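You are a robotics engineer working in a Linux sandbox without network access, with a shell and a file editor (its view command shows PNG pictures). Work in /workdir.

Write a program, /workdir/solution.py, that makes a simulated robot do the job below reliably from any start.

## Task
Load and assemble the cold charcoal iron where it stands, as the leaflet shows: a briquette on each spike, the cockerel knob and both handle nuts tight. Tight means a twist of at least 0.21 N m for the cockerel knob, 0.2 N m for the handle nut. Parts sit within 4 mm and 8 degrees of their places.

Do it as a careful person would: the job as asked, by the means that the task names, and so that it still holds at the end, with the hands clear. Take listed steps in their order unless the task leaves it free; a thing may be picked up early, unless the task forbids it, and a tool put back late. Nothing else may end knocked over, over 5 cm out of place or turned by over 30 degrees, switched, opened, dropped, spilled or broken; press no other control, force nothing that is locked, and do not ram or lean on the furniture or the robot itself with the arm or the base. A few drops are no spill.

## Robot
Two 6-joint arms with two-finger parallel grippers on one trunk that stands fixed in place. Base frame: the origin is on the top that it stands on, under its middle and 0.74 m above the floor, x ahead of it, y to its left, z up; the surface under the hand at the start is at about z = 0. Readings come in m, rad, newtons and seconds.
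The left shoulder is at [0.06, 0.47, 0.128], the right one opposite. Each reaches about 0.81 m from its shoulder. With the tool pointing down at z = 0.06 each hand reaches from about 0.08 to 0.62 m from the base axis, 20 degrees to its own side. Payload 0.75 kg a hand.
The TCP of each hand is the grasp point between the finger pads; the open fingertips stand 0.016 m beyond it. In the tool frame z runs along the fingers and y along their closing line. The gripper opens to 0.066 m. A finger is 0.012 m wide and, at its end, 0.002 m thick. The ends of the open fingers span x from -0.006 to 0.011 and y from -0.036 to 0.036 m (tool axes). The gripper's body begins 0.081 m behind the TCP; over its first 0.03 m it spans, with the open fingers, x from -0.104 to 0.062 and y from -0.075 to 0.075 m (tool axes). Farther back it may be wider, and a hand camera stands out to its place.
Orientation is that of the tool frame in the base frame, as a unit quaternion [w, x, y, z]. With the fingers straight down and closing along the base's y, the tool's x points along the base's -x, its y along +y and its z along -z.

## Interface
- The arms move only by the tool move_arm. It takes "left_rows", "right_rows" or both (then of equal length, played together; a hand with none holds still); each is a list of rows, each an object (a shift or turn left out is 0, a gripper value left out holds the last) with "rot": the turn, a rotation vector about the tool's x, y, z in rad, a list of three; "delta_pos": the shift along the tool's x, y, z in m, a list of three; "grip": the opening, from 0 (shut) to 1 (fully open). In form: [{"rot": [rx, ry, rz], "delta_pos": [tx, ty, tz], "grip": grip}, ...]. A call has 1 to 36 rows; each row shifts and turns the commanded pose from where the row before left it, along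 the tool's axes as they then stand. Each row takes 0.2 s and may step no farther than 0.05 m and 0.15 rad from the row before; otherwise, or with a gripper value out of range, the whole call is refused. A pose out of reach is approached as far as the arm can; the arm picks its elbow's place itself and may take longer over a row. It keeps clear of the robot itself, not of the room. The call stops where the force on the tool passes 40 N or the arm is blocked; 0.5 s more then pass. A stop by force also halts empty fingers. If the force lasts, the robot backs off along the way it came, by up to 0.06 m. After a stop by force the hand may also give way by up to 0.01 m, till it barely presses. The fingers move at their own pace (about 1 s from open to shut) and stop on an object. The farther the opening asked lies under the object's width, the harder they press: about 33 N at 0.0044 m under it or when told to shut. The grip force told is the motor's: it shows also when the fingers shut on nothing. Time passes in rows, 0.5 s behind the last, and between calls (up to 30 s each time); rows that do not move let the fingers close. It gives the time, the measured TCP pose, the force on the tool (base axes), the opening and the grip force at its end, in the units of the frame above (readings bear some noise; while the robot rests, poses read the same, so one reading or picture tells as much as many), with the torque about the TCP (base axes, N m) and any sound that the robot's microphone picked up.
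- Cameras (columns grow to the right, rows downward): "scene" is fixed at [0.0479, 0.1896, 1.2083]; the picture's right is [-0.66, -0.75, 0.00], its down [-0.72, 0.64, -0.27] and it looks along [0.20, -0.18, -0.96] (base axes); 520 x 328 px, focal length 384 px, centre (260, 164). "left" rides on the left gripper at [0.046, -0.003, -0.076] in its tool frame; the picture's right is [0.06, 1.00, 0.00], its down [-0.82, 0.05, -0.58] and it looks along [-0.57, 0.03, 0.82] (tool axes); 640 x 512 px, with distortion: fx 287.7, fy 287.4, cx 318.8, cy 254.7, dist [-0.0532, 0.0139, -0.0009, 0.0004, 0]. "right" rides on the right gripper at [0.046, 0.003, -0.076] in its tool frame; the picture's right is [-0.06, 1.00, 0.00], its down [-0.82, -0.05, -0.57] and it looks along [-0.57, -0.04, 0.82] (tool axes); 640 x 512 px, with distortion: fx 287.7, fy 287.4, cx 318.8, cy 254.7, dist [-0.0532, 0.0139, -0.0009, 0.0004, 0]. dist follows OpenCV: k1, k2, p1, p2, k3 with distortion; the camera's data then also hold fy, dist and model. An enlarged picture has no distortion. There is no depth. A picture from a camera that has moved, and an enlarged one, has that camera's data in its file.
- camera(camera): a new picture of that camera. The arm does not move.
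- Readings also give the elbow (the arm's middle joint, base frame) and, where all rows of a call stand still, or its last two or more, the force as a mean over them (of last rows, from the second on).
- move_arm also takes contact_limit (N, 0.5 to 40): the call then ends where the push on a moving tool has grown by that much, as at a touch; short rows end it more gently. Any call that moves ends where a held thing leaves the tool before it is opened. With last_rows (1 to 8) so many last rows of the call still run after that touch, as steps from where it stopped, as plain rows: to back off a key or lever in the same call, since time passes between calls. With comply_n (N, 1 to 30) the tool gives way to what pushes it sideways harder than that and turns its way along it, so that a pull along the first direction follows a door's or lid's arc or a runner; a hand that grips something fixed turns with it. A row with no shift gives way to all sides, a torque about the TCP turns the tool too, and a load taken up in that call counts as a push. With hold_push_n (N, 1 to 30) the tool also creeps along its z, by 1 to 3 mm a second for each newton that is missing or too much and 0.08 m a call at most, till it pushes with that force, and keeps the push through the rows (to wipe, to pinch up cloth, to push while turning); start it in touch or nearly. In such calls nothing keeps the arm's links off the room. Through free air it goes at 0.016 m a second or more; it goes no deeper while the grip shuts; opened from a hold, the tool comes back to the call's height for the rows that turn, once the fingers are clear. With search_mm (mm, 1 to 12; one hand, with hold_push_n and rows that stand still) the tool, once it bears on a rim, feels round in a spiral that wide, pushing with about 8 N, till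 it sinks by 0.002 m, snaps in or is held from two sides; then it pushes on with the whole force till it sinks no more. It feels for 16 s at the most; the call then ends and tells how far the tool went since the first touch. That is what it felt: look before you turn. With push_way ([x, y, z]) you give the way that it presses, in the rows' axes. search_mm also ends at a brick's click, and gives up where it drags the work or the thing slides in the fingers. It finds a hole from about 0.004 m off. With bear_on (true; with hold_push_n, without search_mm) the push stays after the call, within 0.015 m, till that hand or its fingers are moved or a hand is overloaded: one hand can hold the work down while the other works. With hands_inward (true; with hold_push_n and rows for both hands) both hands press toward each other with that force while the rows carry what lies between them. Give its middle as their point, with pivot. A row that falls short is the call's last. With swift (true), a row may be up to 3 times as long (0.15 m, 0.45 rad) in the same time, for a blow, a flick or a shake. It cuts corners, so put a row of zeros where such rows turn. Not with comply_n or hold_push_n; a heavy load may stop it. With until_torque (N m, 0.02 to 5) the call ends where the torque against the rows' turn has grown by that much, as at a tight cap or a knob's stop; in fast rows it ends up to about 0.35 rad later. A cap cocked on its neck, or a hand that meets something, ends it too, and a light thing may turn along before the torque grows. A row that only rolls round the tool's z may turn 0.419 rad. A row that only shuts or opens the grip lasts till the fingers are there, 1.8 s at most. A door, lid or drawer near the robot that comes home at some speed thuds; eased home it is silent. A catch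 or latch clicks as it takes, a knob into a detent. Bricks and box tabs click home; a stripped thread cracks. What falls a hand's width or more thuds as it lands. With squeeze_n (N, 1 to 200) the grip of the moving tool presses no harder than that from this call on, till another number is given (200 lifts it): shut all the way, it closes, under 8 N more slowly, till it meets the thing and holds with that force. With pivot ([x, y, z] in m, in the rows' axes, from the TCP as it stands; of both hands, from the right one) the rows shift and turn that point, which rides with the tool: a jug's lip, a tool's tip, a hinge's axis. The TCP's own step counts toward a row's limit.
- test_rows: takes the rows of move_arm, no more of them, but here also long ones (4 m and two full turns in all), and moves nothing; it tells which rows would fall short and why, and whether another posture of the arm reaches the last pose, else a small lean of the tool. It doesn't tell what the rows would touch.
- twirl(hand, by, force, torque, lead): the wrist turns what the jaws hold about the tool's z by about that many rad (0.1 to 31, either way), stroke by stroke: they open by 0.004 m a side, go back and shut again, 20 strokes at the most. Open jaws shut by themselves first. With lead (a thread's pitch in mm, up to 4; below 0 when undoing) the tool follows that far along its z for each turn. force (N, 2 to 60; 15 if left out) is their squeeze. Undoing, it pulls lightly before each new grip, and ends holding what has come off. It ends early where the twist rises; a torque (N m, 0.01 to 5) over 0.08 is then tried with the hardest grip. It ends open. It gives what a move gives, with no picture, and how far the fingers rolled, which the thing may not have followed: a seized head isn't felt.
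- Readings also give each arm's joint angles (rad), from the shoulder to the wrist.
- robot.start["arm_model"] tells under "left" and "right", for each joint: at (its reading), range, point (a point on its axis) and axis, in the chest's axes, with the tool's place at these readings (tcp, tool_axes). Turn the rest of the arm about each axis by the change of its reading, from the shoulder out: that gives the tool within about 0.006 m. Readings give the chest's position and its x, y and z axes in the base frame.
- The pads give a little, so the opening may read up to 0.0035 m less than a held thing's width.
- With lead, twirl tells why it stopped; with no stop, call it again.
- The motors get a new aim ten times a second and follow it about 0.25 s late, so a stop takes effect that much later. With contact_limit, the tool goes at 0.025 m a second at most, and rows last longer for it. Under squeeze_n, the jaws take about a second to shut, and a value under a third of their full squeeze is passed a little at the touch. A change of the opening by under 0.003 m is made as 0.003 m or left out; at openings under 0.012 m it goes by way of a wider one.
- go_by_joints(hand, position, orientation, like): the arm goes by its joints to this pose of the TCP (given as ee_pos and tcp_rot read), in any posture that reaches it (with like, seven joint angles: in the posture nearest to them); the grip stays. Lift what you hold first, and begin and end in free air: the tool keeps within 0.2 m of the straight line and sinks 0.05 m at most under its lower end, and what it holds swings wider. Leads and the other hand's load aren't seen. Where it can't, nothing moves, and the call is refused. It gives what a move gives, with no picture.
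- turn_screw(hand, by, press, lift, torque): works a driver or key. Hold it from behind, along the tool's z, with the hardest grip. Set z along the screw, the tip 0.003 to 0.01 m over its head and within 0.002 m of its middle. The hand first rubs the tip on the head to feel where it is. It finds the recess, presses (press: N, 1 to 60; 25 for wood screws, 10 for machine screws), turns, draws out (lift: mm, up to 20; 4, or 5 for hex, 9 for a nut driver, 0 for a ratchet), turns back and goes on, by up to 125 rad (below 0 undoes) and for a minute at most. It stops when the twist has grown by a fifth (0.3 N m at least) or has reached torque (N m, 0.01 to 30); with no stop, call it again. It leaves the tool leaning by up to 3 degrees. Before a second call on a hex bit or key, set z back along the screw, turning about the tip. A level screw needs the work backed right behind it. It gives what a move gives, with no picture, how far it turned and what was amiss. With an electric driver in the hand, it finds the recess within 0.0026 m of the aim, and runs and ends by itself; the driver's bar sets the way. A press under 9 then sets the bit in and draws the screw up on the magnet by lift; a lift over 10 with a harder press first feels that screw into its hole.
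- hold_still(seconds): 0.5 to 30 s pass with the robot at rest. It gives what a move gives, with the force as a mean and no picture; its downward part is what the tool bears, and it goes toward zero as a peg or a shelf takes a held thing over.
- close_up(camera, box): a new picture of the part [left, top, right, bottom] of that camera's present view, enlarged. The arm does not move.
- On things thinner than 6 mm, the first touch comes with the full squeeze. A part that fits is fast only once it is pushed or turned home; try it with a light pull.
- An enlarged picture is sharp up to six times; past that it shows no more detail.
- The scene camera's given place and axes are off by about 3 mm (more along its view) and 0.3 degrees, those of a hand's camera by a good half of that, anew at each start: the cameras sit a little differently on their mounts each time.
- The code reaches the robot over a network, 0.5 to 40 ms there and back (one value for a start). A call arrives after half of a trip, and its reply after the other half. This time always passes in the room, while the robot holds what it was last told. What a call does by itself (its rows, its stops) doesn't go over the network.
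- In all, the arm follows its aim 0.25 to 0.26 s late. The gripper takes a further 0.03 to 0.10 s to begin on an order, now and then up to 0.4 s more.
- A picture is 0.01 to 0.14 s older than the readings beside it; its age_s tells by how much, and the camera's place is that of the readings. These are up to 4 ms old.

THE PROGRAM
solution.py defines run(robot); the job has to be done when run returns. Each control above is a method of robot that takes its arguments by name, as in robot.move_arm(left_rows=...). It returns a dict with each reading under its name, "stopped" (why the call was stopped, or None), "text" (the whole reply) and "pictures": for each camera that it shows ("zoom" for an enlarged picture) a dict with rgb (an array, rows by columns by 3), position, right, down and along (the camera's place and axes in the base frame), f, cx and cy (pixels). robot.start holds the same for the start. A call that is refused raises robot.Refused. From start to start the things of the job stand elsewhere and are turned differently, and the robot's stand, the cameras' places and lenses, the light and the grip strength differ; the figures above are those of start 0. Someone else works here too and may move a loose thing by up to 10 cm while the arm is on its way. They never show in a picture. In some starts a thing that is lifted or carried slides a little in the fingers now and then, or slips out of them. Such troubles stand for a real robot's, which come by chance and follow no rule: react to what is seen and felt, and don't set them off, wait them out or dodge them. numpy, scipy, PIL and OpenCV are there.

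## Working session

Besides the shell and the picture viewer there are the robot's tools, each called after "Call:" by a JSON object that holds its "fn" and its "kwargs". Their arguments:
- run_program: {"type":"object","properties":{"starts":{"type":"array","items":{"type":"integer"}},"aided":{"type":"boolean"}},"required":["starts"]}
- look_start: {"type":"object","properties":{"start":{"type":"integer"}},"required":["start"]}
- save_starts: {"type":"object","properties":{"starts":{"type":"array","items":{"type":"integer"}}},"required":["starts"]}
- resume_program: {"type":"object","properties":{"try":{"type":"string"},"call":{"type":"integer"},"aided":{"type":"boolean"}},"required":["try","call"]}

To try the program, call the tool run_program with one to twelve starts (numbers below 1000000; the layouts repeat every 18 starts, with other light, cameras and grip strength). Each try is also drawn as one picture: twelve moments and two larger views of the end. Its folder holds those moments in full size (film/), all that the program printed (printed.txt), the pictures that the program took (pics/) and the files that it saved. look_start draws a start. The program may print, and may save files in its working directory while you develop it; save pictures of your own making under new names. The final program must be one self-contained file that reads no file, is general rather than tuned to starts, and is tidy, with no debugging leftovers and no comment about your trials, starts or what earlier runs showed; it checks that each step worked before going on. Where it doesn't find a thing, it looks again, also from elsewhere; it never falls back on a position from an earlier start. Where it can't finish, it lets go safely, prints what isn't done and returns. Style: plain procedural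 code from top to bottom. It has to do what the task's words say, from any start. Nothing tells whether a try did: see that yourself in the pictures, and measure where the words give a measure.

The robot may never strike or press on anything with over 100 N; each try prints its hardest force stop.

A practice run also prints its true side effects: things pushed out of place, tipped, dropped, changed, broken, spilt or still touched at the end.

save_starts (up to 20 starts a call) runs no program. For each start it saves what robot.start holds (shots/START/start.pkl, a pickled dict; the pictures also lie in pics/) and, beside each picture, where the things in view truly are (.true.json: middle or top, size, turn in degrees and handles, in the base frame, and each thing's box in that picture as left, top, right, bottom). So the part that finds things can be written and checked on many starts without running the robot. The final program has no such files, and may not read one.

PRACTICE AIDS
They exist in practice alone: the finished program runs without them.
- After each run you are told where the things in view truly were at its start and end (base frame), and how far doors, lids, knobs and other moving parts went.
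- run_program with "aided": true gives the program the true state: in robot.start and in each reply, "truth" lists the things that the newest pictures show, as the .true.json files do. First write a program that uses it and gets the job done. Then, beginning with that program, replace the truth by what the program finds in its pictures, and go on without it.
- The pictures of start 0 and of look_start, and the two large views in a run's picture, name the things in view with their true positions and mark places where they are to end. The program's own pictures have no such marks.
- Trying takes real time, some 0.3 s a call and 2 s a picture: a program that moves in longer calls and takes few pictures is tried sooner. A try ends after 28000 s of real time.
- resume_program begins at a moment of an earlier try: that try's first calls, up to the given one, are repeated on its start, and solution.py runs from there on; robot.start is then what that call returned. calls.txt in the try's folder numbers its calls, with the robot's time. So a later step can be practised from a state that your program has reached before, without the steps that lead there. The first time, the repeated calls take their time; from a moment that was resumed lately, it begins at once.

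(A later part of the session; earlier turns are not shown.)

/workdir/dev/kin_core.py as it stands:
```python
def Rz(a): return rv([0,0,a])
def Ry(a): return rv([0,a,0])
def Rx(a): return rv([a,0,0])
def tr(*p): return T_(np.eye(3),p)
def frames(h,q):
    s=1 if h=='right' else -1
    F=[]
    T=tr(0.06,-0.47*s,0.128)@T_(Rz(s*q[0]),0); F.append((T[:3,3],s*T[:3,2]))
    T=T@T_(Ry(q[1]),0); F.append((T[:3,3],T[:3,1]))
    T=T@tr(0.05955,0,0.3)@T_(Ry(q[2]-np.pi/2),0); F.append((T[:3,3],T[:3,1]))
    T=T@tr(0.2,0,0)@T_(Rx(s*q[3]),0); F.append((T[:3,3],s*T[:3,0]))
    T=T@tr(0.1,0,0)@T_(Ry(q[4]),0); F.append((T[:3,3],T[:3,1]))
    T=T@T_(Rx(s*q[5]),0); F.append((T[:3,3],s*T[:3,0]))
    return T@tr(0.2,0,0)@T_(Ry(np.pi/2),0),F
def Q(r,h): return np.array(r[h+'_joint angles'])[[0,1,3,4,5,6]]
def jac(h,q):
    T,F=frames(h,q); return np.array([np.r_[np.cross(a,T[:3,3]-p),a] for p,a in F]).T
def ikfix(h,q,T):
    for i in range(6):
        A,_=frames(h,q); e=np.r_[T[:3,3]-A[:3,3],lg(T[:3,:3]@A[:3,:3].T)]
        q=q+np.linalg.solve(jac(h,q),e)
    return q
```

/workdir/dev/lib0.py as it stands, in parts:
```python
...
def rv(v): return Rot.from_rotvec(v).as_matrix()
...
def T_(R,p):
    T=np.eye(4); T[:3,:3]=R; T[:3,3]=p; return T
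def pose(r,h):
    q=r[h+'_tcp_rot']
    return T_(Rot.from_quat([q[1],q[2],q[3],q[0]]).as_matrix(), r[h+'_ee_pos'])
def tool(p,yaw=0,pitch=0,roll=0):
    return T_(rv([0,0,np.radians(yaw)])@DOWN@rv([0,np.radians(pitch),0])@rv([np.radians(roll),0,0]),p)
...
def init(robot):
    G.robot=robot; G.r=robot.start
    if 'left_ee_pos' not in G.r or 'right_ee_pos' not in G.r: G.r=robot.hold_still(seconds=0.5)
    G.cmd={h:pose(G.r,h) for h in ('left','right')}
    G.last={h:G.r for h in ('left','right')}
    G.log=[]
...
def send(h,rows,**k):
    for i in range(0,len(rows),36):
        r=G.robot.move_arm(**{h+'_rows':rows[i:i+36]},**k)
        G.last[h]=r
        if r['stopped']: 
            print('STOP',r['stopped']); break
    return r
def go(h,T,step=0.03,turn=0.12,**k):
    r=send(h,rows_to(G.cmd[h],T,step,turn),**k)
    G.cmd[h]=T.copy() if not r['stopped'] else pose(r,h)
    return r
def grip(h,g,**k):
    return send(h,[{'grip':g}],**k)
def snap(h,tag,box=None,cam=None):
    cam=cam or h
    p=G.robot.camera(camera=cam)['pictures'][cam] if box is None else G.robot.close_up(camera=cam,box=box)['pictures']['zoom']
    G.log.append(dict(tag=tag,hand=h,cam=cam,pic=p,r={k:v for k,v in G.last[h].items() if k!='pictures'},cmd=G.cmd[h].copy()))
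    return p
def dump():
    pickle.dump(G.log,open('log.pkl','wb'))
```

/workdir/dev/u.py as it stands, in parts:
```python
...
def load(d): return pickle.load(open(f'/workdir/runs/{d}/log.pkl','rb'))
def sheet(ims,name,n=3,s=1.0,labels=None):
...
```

View /workdir/tmp/a.png

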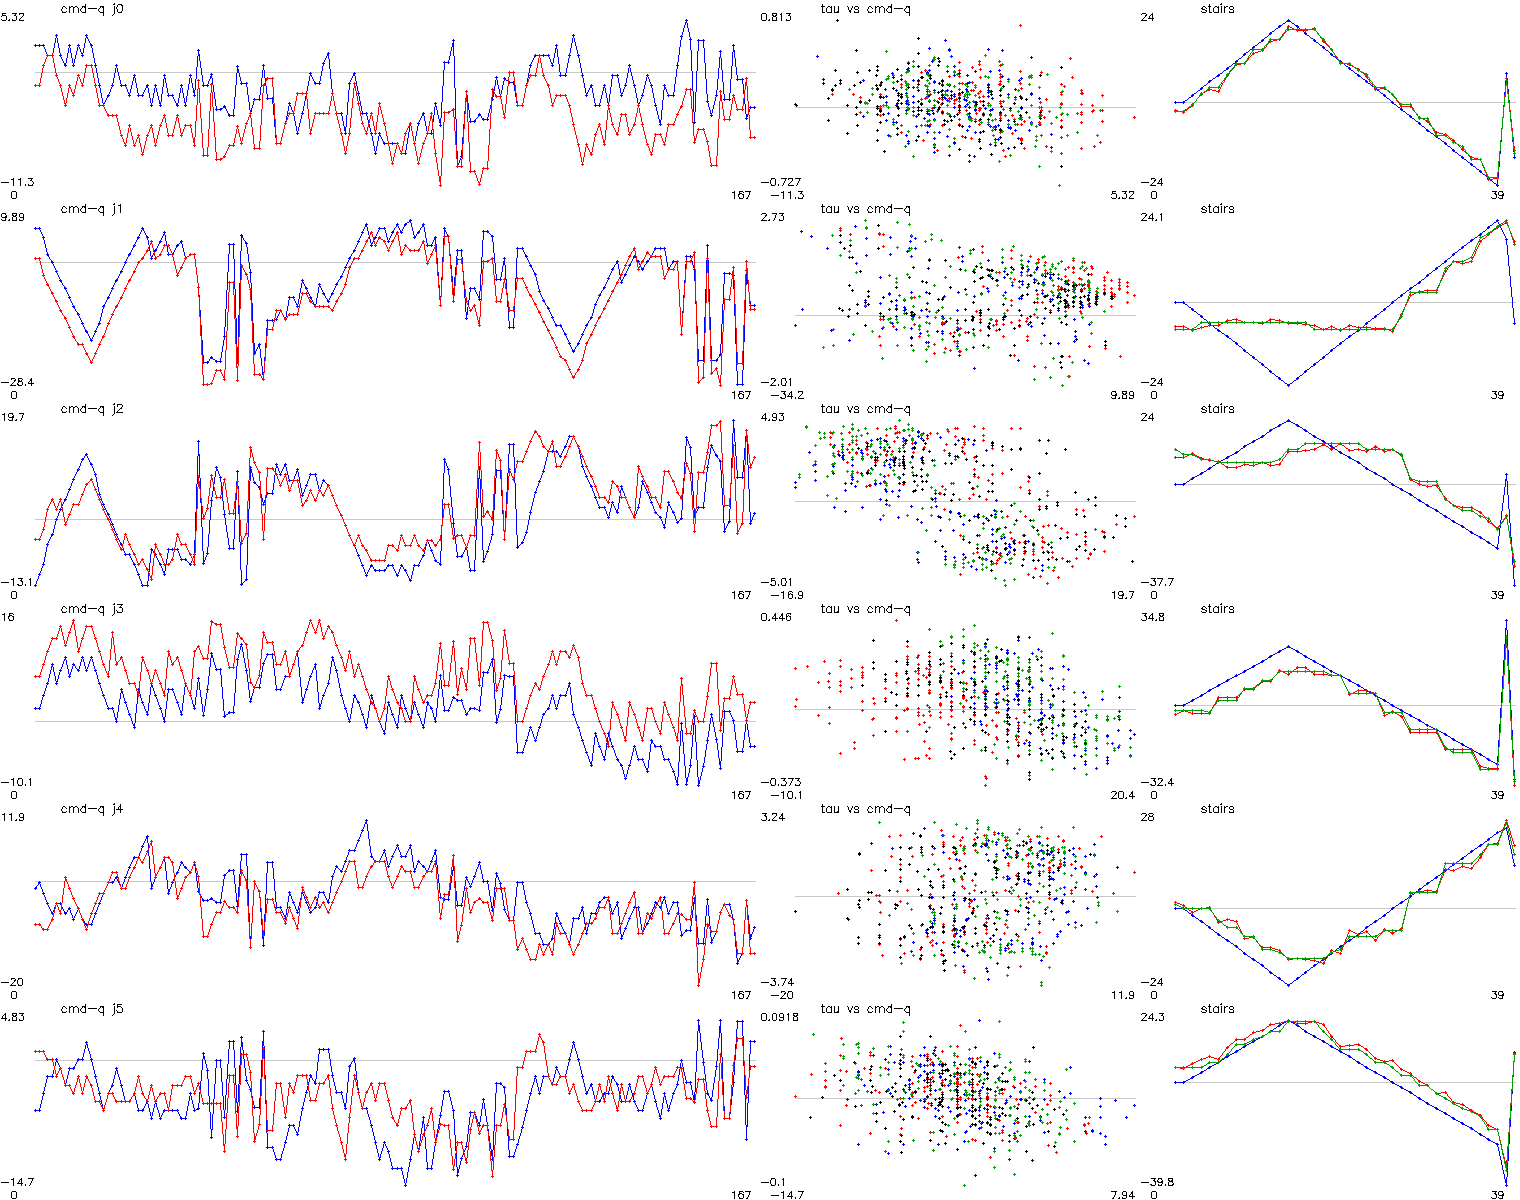

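```bash
cd /workdir; cat > dev/e4.py <<'EOF'
def run(robot):
    init(robot)
    p=robot.start['pictures']['scene']
    def proj(X):
        d=np.array(X)-p['position']
        return p['cx']+p['f']*d@p['right']/(d@p['along']), p['cy']+p['f']*d@p['down']/(d@p['along']), d@p['along']
    def z(X,rad,tag):
        u,v,d=proj(X); r=max(27,rad*p['f']/d)
        u=np.clip(u,r*1.585,519-r*1.585); v=np.clip(v,r,327-r)
        snap('right',tag,box=[int(u-r*1.585),int(v-r),int(u+r*1.585),int(v+r)],cam='scene')
    h='right'
    try:
        go(h,tool([0.3,-0.2,0.3],60))
        A=tool([0.25,0.0,0.3],70,-90); A=A if A[1,2]>0 else tool([0.25,0.0,0.3],70,90)
        print(A)
        for roll,g in ((0,1),(90,1),(0,0.38)):
            B=A@T_(rv([0,0,np.radians(roll)]),0)
            r=go(h,B); r=grip(h,g); print(r['text'] if 'short' in r['text'] else '')
            T=pose(r,h)
            z(T[:3,3]-0.04*T[:3,2],0.075,roll); z(T[:3,3]-0.1*T[:3,2],0.15,roll)
        go(h,tool([0.35,-0.2,0.2],0))
        for g in (1,0.7,0.4,0.2,0):
            grip(h,g); r=send(h,[{}]); snap(h,'g',box=[110,100,530,436])
    finally: dump()
EOF
cat dev/lib0.py dev/kin_core.py dev/e4.py > solution.py
```

```text
(no output)
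```

Call:
{"fn": "run_program", "kwargs": {"starts": [4]}}

```text
start 4: the program ran to its end; ended at 28 s after 29 calls; force stops 0; side effects: none; picture: runs/009_start4/film.png
truly, at the start (base frame, m): fire grate middle [0.231, 0.204, 0.033], turned -124.0 degrees; charcoal briquette middle [0.158, -0.231, 0.021], turned -101.0 degrees; charcoal briquette middle [0.184, -0.381, 0.012], turned 88.0 degrees; charcoal briquette middle [0.256, -0.288, 0.029], turned 47.0 degrees; charcoal briquette middle [0.503, -0.28, 0.029], turned -99.0 degrees; charcoal briquette middle [0.298, -0.375, 0.029], turned -10.0 degrees; charcoal briquette middle [0.116, -0.288, 0.021], turned 104.0 degrees; iron lid middle [0.422, 0.177, 0.056], turned -90.0 degrees; handle post middle [0.504, -0.05, 0.036], turned -42.0 degrees; handle post middle [0.458, -0.24, 0.036], turned 13.0 degrees; wooden handle middle [0.421, -0.382, 0.018], turned 38.0 degrees; cockerel knob middle [0.514, 0.08, 0.015], turned 98.0 degrees; handle nut middle [0.44, -0.171, 0.016], turned -102.0 degrees; handle nut middle [0.318, -0.427, 0.016], turned 109.0 degrees; teal t-shirt middle [0.389, 0.459, 0.036], its own corners (two of the hem, then the upper outer ends) [[0.385, 0.538, 0.005], [0.393, 0.466, 0.005], [0.291, 0.41, 0.005], [0.466, 0.514, 0.005]], the middle of its top edge [0.366, 0.375, 0.009], 21% lying open; washing tray middle [0.38, 0.462, 0.03], turned -90.0 degrees
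truly, at the end (base frame, m): fire grate middle [0.231, 0.204, 0.033], turned -124.0 degrees; charcoal briquette middle [0.158, -0.231, 0.021], turned -101.0 degrees; charcoal briquette middle [0.184, -0.381, 0.012], turned 88.0 degrees; charcoal briquette middle [0.256, -0.288, 0.029], turned 47.0 degrees; charcoal briquette middle [0.298, -0.375, 0.029], turned -10.0 degrees; charcoal briquette middle [0.116, -0.288, 0.021], turned 104.0 degrees; iron lid middle [0.422, 0.177, 0.056], turned -90.0 degrees; handle post middle [0.504, -0.05, 0.036], turned -42.0 degrees; wooden handle middle [0.421, -0.382, 0.018], turned 38.0 degrees; cockerel knob middle [0.514, 0.08, 0.015], turned 98.0 degrees; handle nut middle [0.44, -0.171, 0.016], turned -102.0 degrees; handle nut middle [0.318, -0.427, 0.016], turned 109.0 degrees; teal t-shirt middle [0.389, 0.459, 0.036], its own corners (two of the hem, then the upper outer ends) [[0.385, 0.538, 0.005], [0.393, 0.466, 0.005], [0.291, 0.41, 0.005], [0.466, 0.514, 0.005]], the middle of its top edge [0.366, 0.375, 0.009], 21% lying open; washing tray middle [0.38, 0.462, 0.03], turned -90.0 degrees; charcoal iron body middle [0.325, -0.058, 0.049], turned -90.0 degrees; beige work board middle [0.36, -0.05, 0.011], turned -90.0 degrees
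[[-0.     -0.9397  0.342   0.25  ]
 [-0.      0.342   0.9397  0.    ]
 [-1.      0.     -0.      0.3   ]
 [ 0.      0.      0.      1.    ]]
```

```bash
cd /workdir; cat > dev/a4.py <<'EOF'
import sys; sys.path.insert(0,'dev')
from u import *; from kin import *
L=load('009_start4')
def plane(p,T,ax,r0,r1,res,off=0):
    a=np.arange(r0[0],r0[1],res); b=np.arange(r1[0],r1[1],res); A,B=np.meshgrid(a,b)
    W=T[:3,3]+A[...,None]*T[:3,2]+B[...,None]*T[:3,ax]+off*T[:3,1-ax]
    uv=proj(p,W).astype(np.float32)-0.5; im=cv2.remap(p['rgb'],uv[...,0],uv[...,1],cv2.INTER_CUBIC)
    im=(255*(im/255.)**0.6).astype(np.uint8); o=im.copy(); st=0.01 if res<0.0003 else 0.02
    for x in np.arange(np.ceil(r0[0]/st),r0[1]/st): u=int((x*st-r0[0])/res); cv2.line(o,(u,0),(u,2000),(0,255,255)); cv2.putText(im,'%d'%round(x*st*1000),(u,im.shape[0]-3),0,0.35,(255,0,0))
    for x in np.arange(np.ceil(r1[0]/st),r1[1]/st): u=int((x*st-r1[0])/res); cv2.line(o,(0,u),(2000,u),(0,255,255)); cv2.putText(im,'%d'%round(x*st*1000),(0,u),0,0.35,(255,0,0))
    return cv2.addWeighted(im,0.8,o,0.2,0)
ims=[]
for i in range(6):
    e=L[i]; T=pose(e['r'],'right'); ax=0 if e['tag']==90 else 1
    ims.append(plane(e['pic'],T,ax,(-0.11,0.03),(-0.075,0.075),0.00028) if i%2==0 else plane(e['pic'],T,ax,(-0.26,0.04),(-0.16,0.16),0.0006))
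sheet([ims[i] for i in (0,2,4,1,3,5)],'tmp/a.png',3)
EOF
python3 dev/a4.py
```

```text
(no output)
```

View /workdir/tmp/a.png

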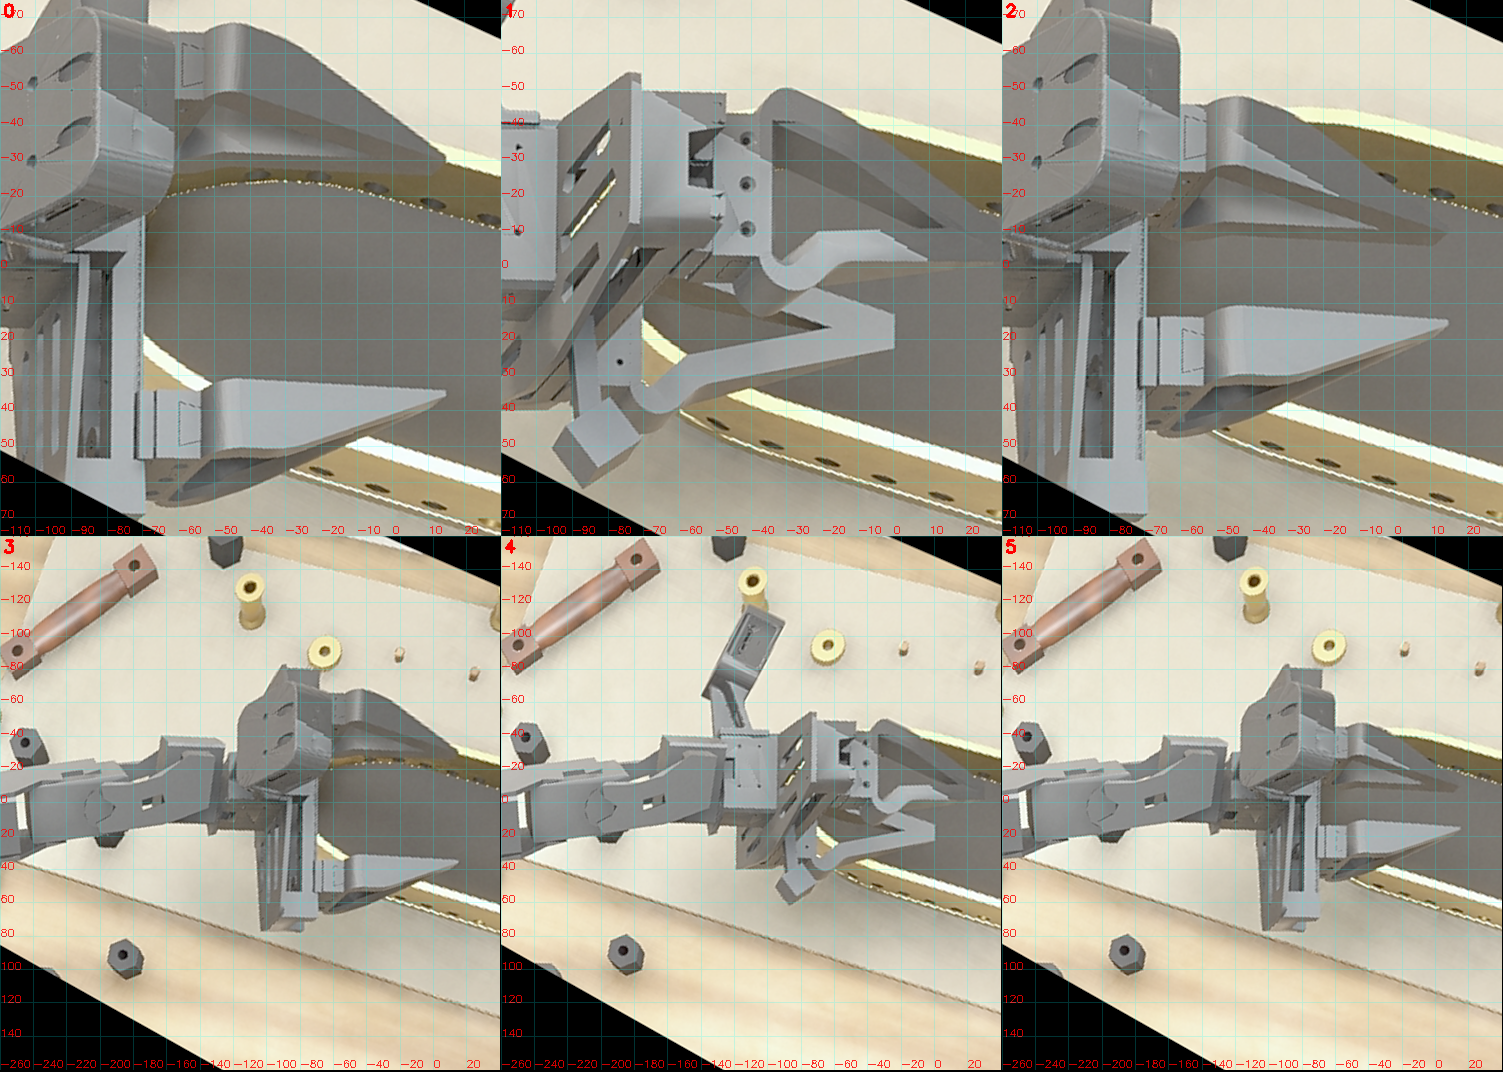

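```bash
cd /workdir; cat > dev/col.py <<'EOF'
import sys; sys.path.insert(0,'dev')
from u import *
ims=[]
for s in (3,4,5,8,10,16):
    p=pickle.load(open(f'shots/{s}/start.pkl','rb'))['pictures']['right']
    im=p['rgb'][:300]; f=np.log(cv2.GaussianBlur(im.astype(np.float32),(0,0),1)+8)
    a=f[...,0]-f[...,1]; b=f[...,1]-f[...,2]
    ims+= [im, cv2.applyColorMap(np.clip((b+0.1)*220,0,255).astype(np.uint8),cv2.COLORMAP_TURBO)[...,::-1], cv2.applyColorMap(np.clip((b-1.3*a+0.4)*220,0,255).astype(np.uint8),cv2.COLORMAP_TURBO)[...,::-1]]
sheet(ims,'tmp/a.png',3,0.75)
EOF
python3 dev/col.py
```

```text
(no output)
```

View /workdir/tmp/a.png

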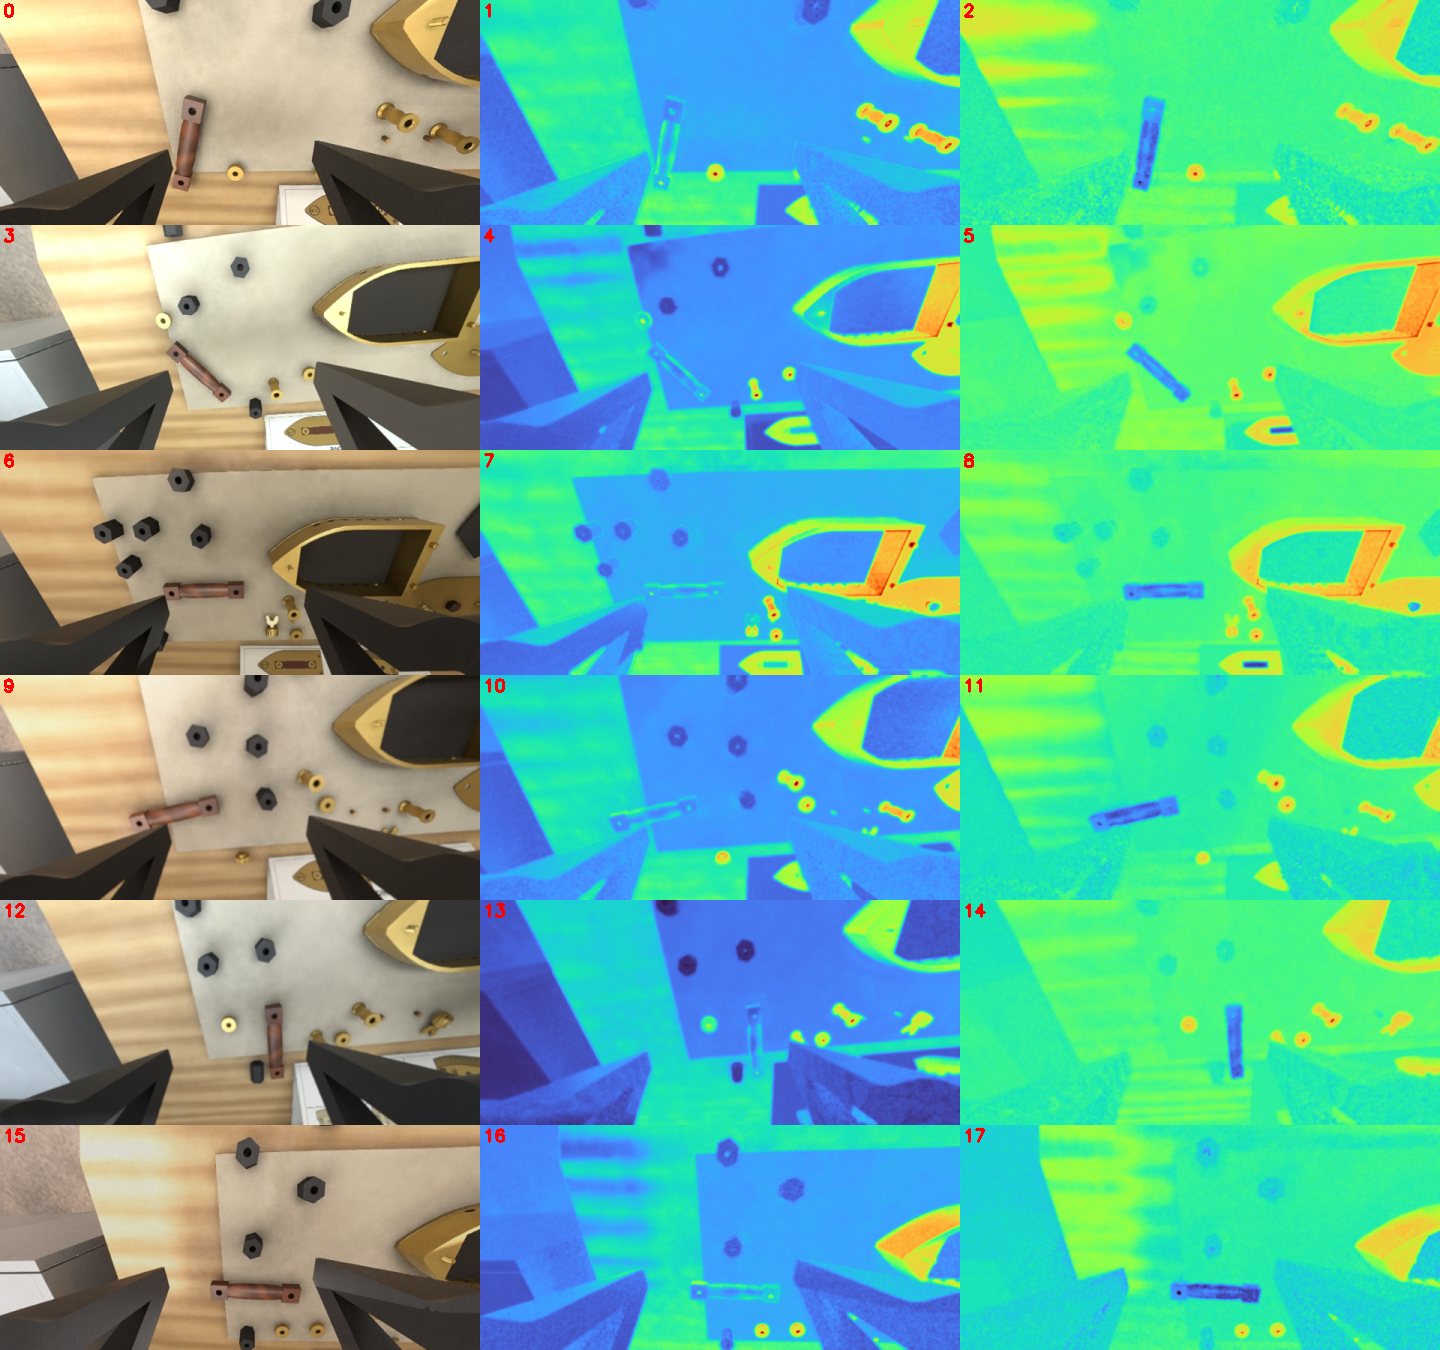

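```bash
cd /workdir; cat > dev/a5.py <<'EOF'
import sys; sys.path.insert(0,'dev')
from u import *; from kin import *
def grav(h,q):
    T,F=frames(h,q); ms=[(0.8,(F[1][0]+F[2][0])/2,2),(0.32,(F[2][0]+F[3][0])/2,3),(0.41,(F[3][0]+F[4][0])/2,4),(0.8,F[4][0]*0.55+T[:3,3]*0.45,6)]
    return np.array([sum(np.cross(c-F[j][0],[0,0,-9.81*m])@F[j][1] for m,c,n in ms if j<n) for j in range(6)])
for s in (0,9):
  L=load(f'008_start{s}'); S0=pickle.load(open(f'shots/{s}/start.pkl','rb'))
  for h in ('left','right'):
    T0=pose(S0,h)
    Tc=[frames(h,e['qc'][h])[0] for e in L]; q=np.array([ikfix(h,Q(e['r'],h),pose(e['r'],h)) for e in L]); qc=np.array([e['qc'][h] for e in L])
    Ji=[np.linalg.inv(jac(h,a)) for a in q]
    def offs(x):
        D=T_(rv(x[3:]),T0[:3,3]+x[:3]-rv(x[3:])@T0[:3,3])
        return np.array([c-a+J@np.r_[(D@T)[:3,3]-T[:3,3],x[3:]] for c,a,J,T in zip(qc,q,Ji,Tc)])
    o=least_squares(lambda x:np.r_[offs(x)[:,[0,3,5]].ravel(),x*[2,2,2,1,1,1]],np.zeros(6)); U=offs(o.x)*1000
    print(s,h,'init',o.x*1000)
    dq=np.diff(q,axis=0,prepend=q[:1])*1000
    for k in range(3):
        sl=slice(56*k+1,56*k+56); g=grav(h,q[56*k]); line='  g=%s '%np.round(g[[1,2,4]],1)
        for j in range(6):
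            up=U[sl,j][dq[sl,j]>8]; dn=U[sl,j][dq[sl,j]<-8]
            line+='| %5.1f %5.1f ±%.1f'%(dn.mean(),up.mean(),np.sqrt((up.var()+dn.var())/2))
        print(line)
    F=np.array([e['r'][h+'_wrist_force'] for e in L]); M=np.array([e['r'][h+'_wrist_torque'] for e in L])
    t3=np.array([jac(h,a)[:3].T@f for a,f in zip(q,F)]); t6=np.array([jac(h,a)[3:].T@f for a,f in zip(q,M)])
    print('   corr F',[round(np.corrcoef(t3[:,j],U[:,j])[0,1],2) for j in range(6)],'M',[round(np.corrcoef(t6[:,j],U[:,j])[0,1],2) for j in range(6)], 'sum',[round(np.corrcoef((t6+t3)[:,j],U[:,j])[0,1],2) for j in range(6)])
EOF
python3 dev/a5.py 2>&1 | sed 's/np.float64//g'
```

```text
0 left init [ -0.0811  -0.2342  -0.4317  -0.0849 -15.3208  -0.9917]
  g=[ 6.9  3.7 -0. ] |  -0.1   1.1 ±1.4| -35.8  -7.0 ±2.6|   5.7  13.5 ±4.6|  -0.2   4.6 ±2.6| -17.9 -13.3 ±4.4|  -0.2   1.3 ±3.0
  g=[ 5.   3.5 -0. ] |  -4.1   1.7 ±2.7| -19.4   1.9 ±1.6|  -3.5  12.5 ±3.4|  -1.1   2.7 ±2.3| -19.7 -12.8 ±2.7|  -2.9   3.0 ±2.5
  g=[ 6.5  3.7 -0. ] |  -1.4   2.8 ±0.6| -29.7  -2.7 ±2.8|   5.6  10.8 ±3.7|  -2.2   2.6 ±2.1| -19.5 -11.3 ±3.0|  -2.2   6.4 ±2.2
   corr F [(-0.21), (-0.01), (-0.64), (-0.3), (0.3), (0.18)] M [(0.29), (-0.47), (0.33), (-0.71), (-0.57), (-0.42)] sum [(-0.17), (-0.15), (-0.64), (-0.59), (0.23), (-0.42)]
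0 right init [  0.6246   1.2263  -1.0452   7.4315 -12.833   -3.5478]
  g=[ 6.3  3.7 -0. ] |  -2.2   1.3 ±0.7| -20.6   8.8 ±2.6|  -8.4   4.4 ±5.2|  -1.5   4.3 ±1.4| -20.0  -9.8 ±4.2|  -3.9   5.6 ±1.6
  g=[ 3.   3.5 -0. ] |  -2.4   3.1 ±2.3|  -7.1  11.0 ±2.2|  -1.2  16.9 ±2.6|  -0.6   1.9 ±2.2| -27.0 -20.9 ±2.6|  -1.8   3.0 ±2.7
  g=[ 6.4  3.7 -0. ] |  -1.8   2.2 ±2.2| -27.3  -2.0 ±3.2|   5.7  18.3 ±3.7|  -2.5   1.7 ±2.5| -24.8 -21.8 ±3.5|  -0.7   5.7 ±2.5
   corr F [(-0.31), (0.17), (-0.7), (-0.31), (0.4), (0.1)] M [(0.3), (-0.48), (0.37), (-0.64), (-0.46), (-0.38)] sum [(-0.27), (0.06), (-0.71), (-0.57), (0.37), (-0.38)]
9 left init [ -0.5864   0.0536  -0.0184   0.4072 -14.9042  -0.8273]
  g=[ 6.9  3.7 -0. ] |  -1.6   3.1 ±1.2| -34.2  -7.2 ±2.5|   3.5  16.3 ±3.1|  -0.4   4.4 ±2.7| -16.9 -15.2 ±2.8|  -4.1   3.6 ±2.7
  g=[ 5.   3.5 -0. ] |  -2.3   4.3 ±1.9| -20.5   2.1 ±1.5|  -4.4  13.1 ±2.5|  -2.4   6.0 ±1.8| -16.3 -13.0 ±2.9|   0.6   2.4 ±2.6
  g=[ 6.5  3.7 -0. ] |  -0.3   2.7 ±0.9| -33.6  -3.3 ±1.4|   3.8  15.8 ±2.1|  -1.7   2.7 ±2.2| -20.6 -13.0 ±3.5|  -2.9   2.1 ±2.1
   corr F [(-0.38), (0.12), (-0.76), (-0.27), (0.23), (0.07)] M [(0.46), (-0.41), (0.32), (-0.74), (-0.48), (-0.44)] sum [(-0.32), (0.04), (-0.76), (-0.65), (0.19), (-0.44)]
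9 right init [  0.3291   1.7947   0.4913   1.3827 -14.1758   1.2405]
  g=[ 6.4  3.6 -0. ] |  -3.2   1.4 ±1.5| -24.9  -0.5 ±1.0|  -5.9   4.9 ±2.1|  -1.7   3.7 ±1.8| -15.5 -10.0 ±3.7|  -4.3   0.7 ±2.6
  g=[ 2.9  3.5 -0. ] |  -1.7   3.2 ±3.1|  -7.5   6.4 ±2.3|  -1.3  11.7 ±3.7|  -3.2   4.3 ±1.4| -22.7 -16.3 ±3.3|  -3.0  -0.4 ±3.3
  g=[ 6.4  3.7 -0. ] |  -1.7   1.5 ±1.9| -27.0  -0.3 ±1.1|   0.9   9.6 ±4.2|  -2.7   3.9 ±2.1| -18.6 -14.0 ±5.3|  -2.7   2.5 ±1.3
   corr F [(-0.32), (-0.06), (-0.66), (-0.35), (0.38), (-0.07)] M [(0.22), (-0.36), (0.33), (-0.73), (-0.53), (-0.16)] sum [(-0.3), (-0.22), (-0.67), (-0.64), (0.31), (-0.16)]
```

```bash
cd /workdir; mkdir -p src; cat > src/10_base.py <<'EOF'
"""Load and assemble the charcoal iron: grate, briquettes, lid, knob, posts, handle, nuts."""
from types import SimpleNamespace as Record

import cv2
import numpy as np
from scipy import ndimage
from scipy.spatial import ConvexHull
from scipy.spatial.transform import Rotation

MM = 0.001
DEG = np.pi / 180
EX, EY, EZ = np.eye(3)
HANDS = ("right", "left")
S = Record()  # all that the program knows during one run


class Trouble(Exception):
    """A step did not go as planned."""


# ---------------------------------------------------------------- poses

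def turn(vector):
    """The rotation matrix of a rotation vector."""
    return cv2.Rodrigues(np.array(vector, float))[0]


def turn_of(matrix):
    """The rotation vector of a rotation matrix."""
    return Rotation.from_matrix(matrix[:3, :3]).as_rotvec()


def pose(place=(0, 0, 0), rotation=np.eye(3)):
    result = np.eye(4)
    result[:3, :3], result[:3, 3] = rotation, place
    return result


def spin(axis, angle):
    return pose(rotation=turn(axis * angle))


def inverse(frame):
    return pose(-frame[:3, :3].T @ frame[:3, 3], frame[:3, :3].T)


def carry(frame, points):
    return points @ frame[:3, :3].T + frame[:3, 3]


def nudged(frame, change):
    """The pose shifted by change[:3] and turned about its own origin by change[3:]."""
    return pose(frame[:3, 3] + change[:3], turn(change[3:]) @ frame[:3, :3])


def change_to(start, end):
    return np.r_[end[:3, 3] - start[:3, 3], turn_of(end[:3, :3] @ start[:3, :3].T)]


def shifted(frame, shift):
    return pose(frame[:3, 3] + shift, frame[:3, :3])


def norm(vectors):
    return np.linalg.norm(vectors, axis=-1)


def unit(vectors):
    return vectors / (norm(vectors)[..., None] + 1e-12)


def angle_between(one, other):
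    return np.arccos(np.clip(unit(one) @ unit(other), -1, 1))


def spread(shift, rotation):
    """The covariance of a pose from its deviations in mm and degrees."""
    return np.diag(np.r_[np.ones(3) * shift * MM, np.ones(3) * rotation * DEG] ** 2)


def tool_pose(place, yaw=0.0, pitch=0.0, roll=0.0):
    """Fingers down; a pitch above 0 swings them towards the hand camera's side."""
    return pose(place, turn(EZ * yaw) @ np.diag([-1.0, 1, -1]) @ turn(EY * pitch) @ turn(EX * roll))


EOF
cat > src/30_arm.py <<'EOF'
# ---------------------------------------------------------------- the arms

SIDE = {"right": 1, "left": -1}
UPPER_ARM, UPPER_ARM_LEAN, FOREARM, WRIST_TO_TCP = 0.30585, 0.19595, 0.3, 0.2
JOINT_LOW = np.array([-1.5, -1.6, 0.5, -2.6, 0.3, -2.95])
JOINT_HIGH = np.array([1.9, 1.17, 2.9, 2.6, 2.14, 2.95])
FULL_OPENING = 0.066


def shoulder(hand):
    return np.array([0.06, -0.47 * SIDE[hand], 0.128])


def forward(hand, joints):
    """The tool's pose at these joint angles, for an arm without errors."""
    side = SIDE[hand]
    heading, lean, pitch = turn(EZ * side * joints[0]), joints[1] + UPPER_ARM_LEAN, joints[1] + joints[2]
    wrist = heading @ [UPPER_ARM * np.sin(lean) + FOREARM * np.sin(pitch), 0,
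                       UPPER_ARM * np.cos(lean) + FOREARM * np.cos(pitch)]
    axes = heading @ turn(EY * pitch) @ turn(EZ * side * joints[3]) @ turn(EY * joints[4]) @ turn(EZ * side * joints[5])
    return pose(shoulder(hand) + wrist + WRIST_TO_TCP * axes[:, 2], axes)


def backward(hand, tool):
    """The joint angles for a tool pose (elbow up), for an arm without errors."""
    side = SIDE[hand]
    wrist = tool[:3, 3] - WRIST_TO_TCP * tool[:3, 2] - shoulder(hand)
    heading, reach = np.arctan2(wrist[1], wrist[0]), norm(wrist)
    bend = np.arccos(np.clip((reach ** 2 - UPPER_ARM ** 2 - FOREARM ** 2) / (2 * UPPER_ARM * FOREARM), -1, 1))
    lean = np.arccos(wrist[2] / reach) - np.arctan2(FOREARM * np.sin(bend), UPPER_ARM + FOREARM * np.cos(bend))
    rest = (turn(EZ * heading) @ turn(EY * (lean + bend))).T @ tool[:3, :3]
    return np.array([side * heading, lean - UPPER_ARM_LEAN, bend + UPPER_ARM_LEAN,
                     side * np.arctan2(rest[1, 2], rest[0, 2]), np.arccos(np.clip(rest[2, 2], -1, 1)),
                     side * np.arctan2(rest[2, 1], -rest[2, 0])])


def true_tool(hand, joints, errors=None):
    """Where the tool truly is at these joint readings. The errors are joint offsets, then those
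    of the arm's seat, then those of the camera's mount."""
    errors = S.arm[hand].errors if errors is None else errors
    return nudged(pose(shoulder(hand)), errors[6:12]) @ pose(-shoulder(hand)) @ forward(hand, joints + errors[:6])


def joints_for(hand, tool):
    """The joint readings at which the tool truly has this pose."""
    errors = S.arm[hand].errors
    return backward(hand, pose(shoulder(hand)) @ inverse(nudged(pose(shoulder(hand)), errors[6:12])) @ tool) - errors[:6]


def in_range(joints):
    return bool(np.all(joints > JOINT_LOW) and np.all(joints < JOINT_HIGH))


def tool_now(hand):
    return true_tool(hand, S.arm[hand].joints)


def slack(joints):
    """How far the aim of each joint lies from where it rests: the middle (sag) and the half
    width (friction) of that band."""
    load = 10 * np.sin(joints[1] + UPPER_ARM_LEAN) * UPPER_ARM * 1.93 + 3.7 * np.sin(joints[1] + joints[2]) * 0.6
    return (np.array([0, -4.2 * (load - 3), -4, 0, 0, 0]) * MM,
            np.array([2, 1.9 * max(load, 2.5), 6.5, 2.3, 2.8, 2.3]) * MM)


def read_pose(reply, hand):
    return pose(reply[hand + "_ee_pos"], Rotation.from_quat(np.roll(reply[hand + "_tcp_rot"], -1)).as_matrix())


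def take_reading(hand, reply, aim=None, touching=False):
    """Note a reply. Without an aim the robot has chosen its own, near where the tool is."""
    arm = S.arm[hand]
    arm.joints, arm.width = backward(hand, read_pose(reply, hand)), reply[hand + "_width"]
    sag, friction = slack(arm.joints)
    lead = np.zeros(6) if aim is None else aim - arm.joints - sag
    arm.lead = lead if touching else np.clip(lead, -friction, friction)
    return reply


def follow(hand, path, touching=False, grip=None, rest=0, **options):
    """Drive through a list of joint readings, one row each, with every joint's aim led by its
    friction so that the joints themselves keep to the path."""
    arm = S.arm[hand]
    for first in range(0, len(path), 30):
        joints, lead = arm.joints, arm.lead
        last, rows = forward(hand, joints + slack(joints)[0] + lead), []
        for target in path[first:first + 30]:
            sag, friction = slack(target)
            lead = np.clip(lead + 4 * (target - joints), -friction, friction)
            joints, aim = target, target + sag + lead
            step = inverse(last) @ forward(hand, aim)
            pieces = int(max(norm(step[:3, 3]) / 0.049, norm(turn_of(step)) / 0.149)) + 1
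            for piece in range(pieces):
                rows.append({"delta_pos": (turn(-turn_of(step) * piece / pieces) @ step[:3, 3] / pieces).tolist(),
                             "rot": (turn_of(step) / pieces).tolist()})
            last = last @ step
        if grip is not None:
            rows[0]["grip"] = float(np.clip(grip / FULL_OPENING, 0, 1))
        reply = S.robot.move_arm(**{hand + "_rows": rows + [{}] * rest}, **options)
        take_reading(hand, reply, None if reply["stopped"] else aim, touching)
        if reply["stopped"]:
            break
    return reply


def line(hand, start, end, step):
    """The joint readings along a straight line between two true poses, without the first."""
    change = change_to(start, end)
    count = int(max(norm(change[:3]) / step, norm(change[3:]) / (3 * step))) + 1
    return [joints_for(hand, nudged(start, change * (index + 1) / count)) for index in range(count)]


def sweep(hand, start, end):
    """The joint readings of an even joint move, without the first."""
    change = np.abs(end - start)
    count = int(max(change @ [0.55, 0.55, 0.4, 0.2, 0.2, 0] / 0.05, change[5] / 0.135, change[3:5].max() / 0.1)) + 1
    return [start + (end - start) * (index + 1) / count for index in range(count)]


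def move_straight(hand, target, step=0.012, **options):
    return follow(hand, line(hand, tool_now(hand), target, step), **options)


def settle(hand, target, point=(0, 0, 0), tolerance=0.4 * MM, rise=1.5 * MM, tries=8):
    """Bring a point of the tool to where the target pose has it. The heavy joints move in jerks,
    so the last millimetres sideways are left to the waist and the wrist. Gives the miss."""
    arm, point = S.arm[hand], np.array(point, float)
    for attempt in range(tries + 1):
        tool = tool_now(hand)
        miss, twist = carry(target, point) - carry(tool, point), change_to(tool, target)[3:]
        coarse = abs(miss[2]) > rise or norm(miss[:2]) > 2.5 * MM or norm(twist) > 1.2 * DEG
        if attempt == tries or not coarse and norm(miss[:2]) < tolerance:
            return miss
        if coarse:
            goal = joints_for(hand, target)
        else:
            light = np.eye(6)[[0, 3, 4, 5]]
            moved = [true_tool(hand, arm.joints + 1e-4 * axis) for axis in light]
            effect = np.array([np.r_[(carry(one, point) - carry(tool, point))[:2], 0.02 * change_to(tool, one)[3:]]
                               for one in moved]).T / 1e-4
            goal = arm.joints + np.linalg.lstsq(effect, np.r_[miss[:2], 0, 0, 0.02 * twist[2]], rcond=None)[0] @ light
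        follow(hand, [goal])


def set_grip(hand, width, **options):
    arm = S.arm[hand]
    aim = arm.joints + slack(arm.joints)[0] + arm.lead
    reply = S.robot.move_arm(**{hand + "_rows": [{"grip": float(np.clip(width / FULL_OPENING, 0, 1))}]}, **options)
    return take_reading(hand, reply, aim, touching=True)


EOF
cat > dev/t_kin.py <<'EOF'
exec(open('src/10_base.py').read()+open('src/30_arm.py').read())
import sys; sys.path.insert(0,'dev'); import kin
rng=np.random.default_rng(0)
for h in HANDS:
    for i in range(3):
        q=rng.uniform(JOINT_LOW,JOINT_HIGH)*[1,.3,.5,1,1,1]+[0,0.3,0.2,0,0,0]
        print(abs(forward(h,q)-kin.frames(h,q)[0]).max(), abs(backward(h,forward(h,q))-q).max())
exec(open('dev/a5.py').read().split('for s in')[0])
for p in ([0.33,-0.12,0.17],[0.25,-0.3,0.15],[0.15,-0.3,0.05],[0.33,0,0.07],[0.4,-0.05,0.1]):
    q=backward('right',tool_pose(p)); print(grav('right',q)[1], q[1:3], np.sin(q[1]+UPPER_ARM_LEAN), np.sin(q[1]+q[2]))
EOF
python3 dev/t_kin.py
```

```text
2.937602188168853e-06 1.9984014443252818e-15
2.192156633884501e-06 2.220446049250313e-16
3.1957047685882145e-06 6.661338147750939e-16
2.709566813030584e-06 1.5543122344752192e-15
2.772055554545183e-06 4.440892098500626e-16
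2.763823559015499e-06 2.220446049250313e-16Traceback (most recent call last):
  File "/workdir/dev/t_kin.py", line 10, in <module>
    q=backward('right',tool_pose(p)); print(grav('right',q)[1], q[1:3], np.sin(q[1]+UPPER_ARM_LEAN), np.sin(q[1]+q[2]))
                       ~~~~~~~~~^^^
  File "<string>", line 83, in tool_pose
  File "/workdir/dev/lib0.py", line 10, in pose
    q=r[h+'_tcp_rot']
        ~^~~~~~~~~~~
numpy._core._exceptions._UFuncNoLoopError: ufunc 'add' did not contain a loop with signature matching types (dtype('float64'), dtype('<U8')) -> None
```

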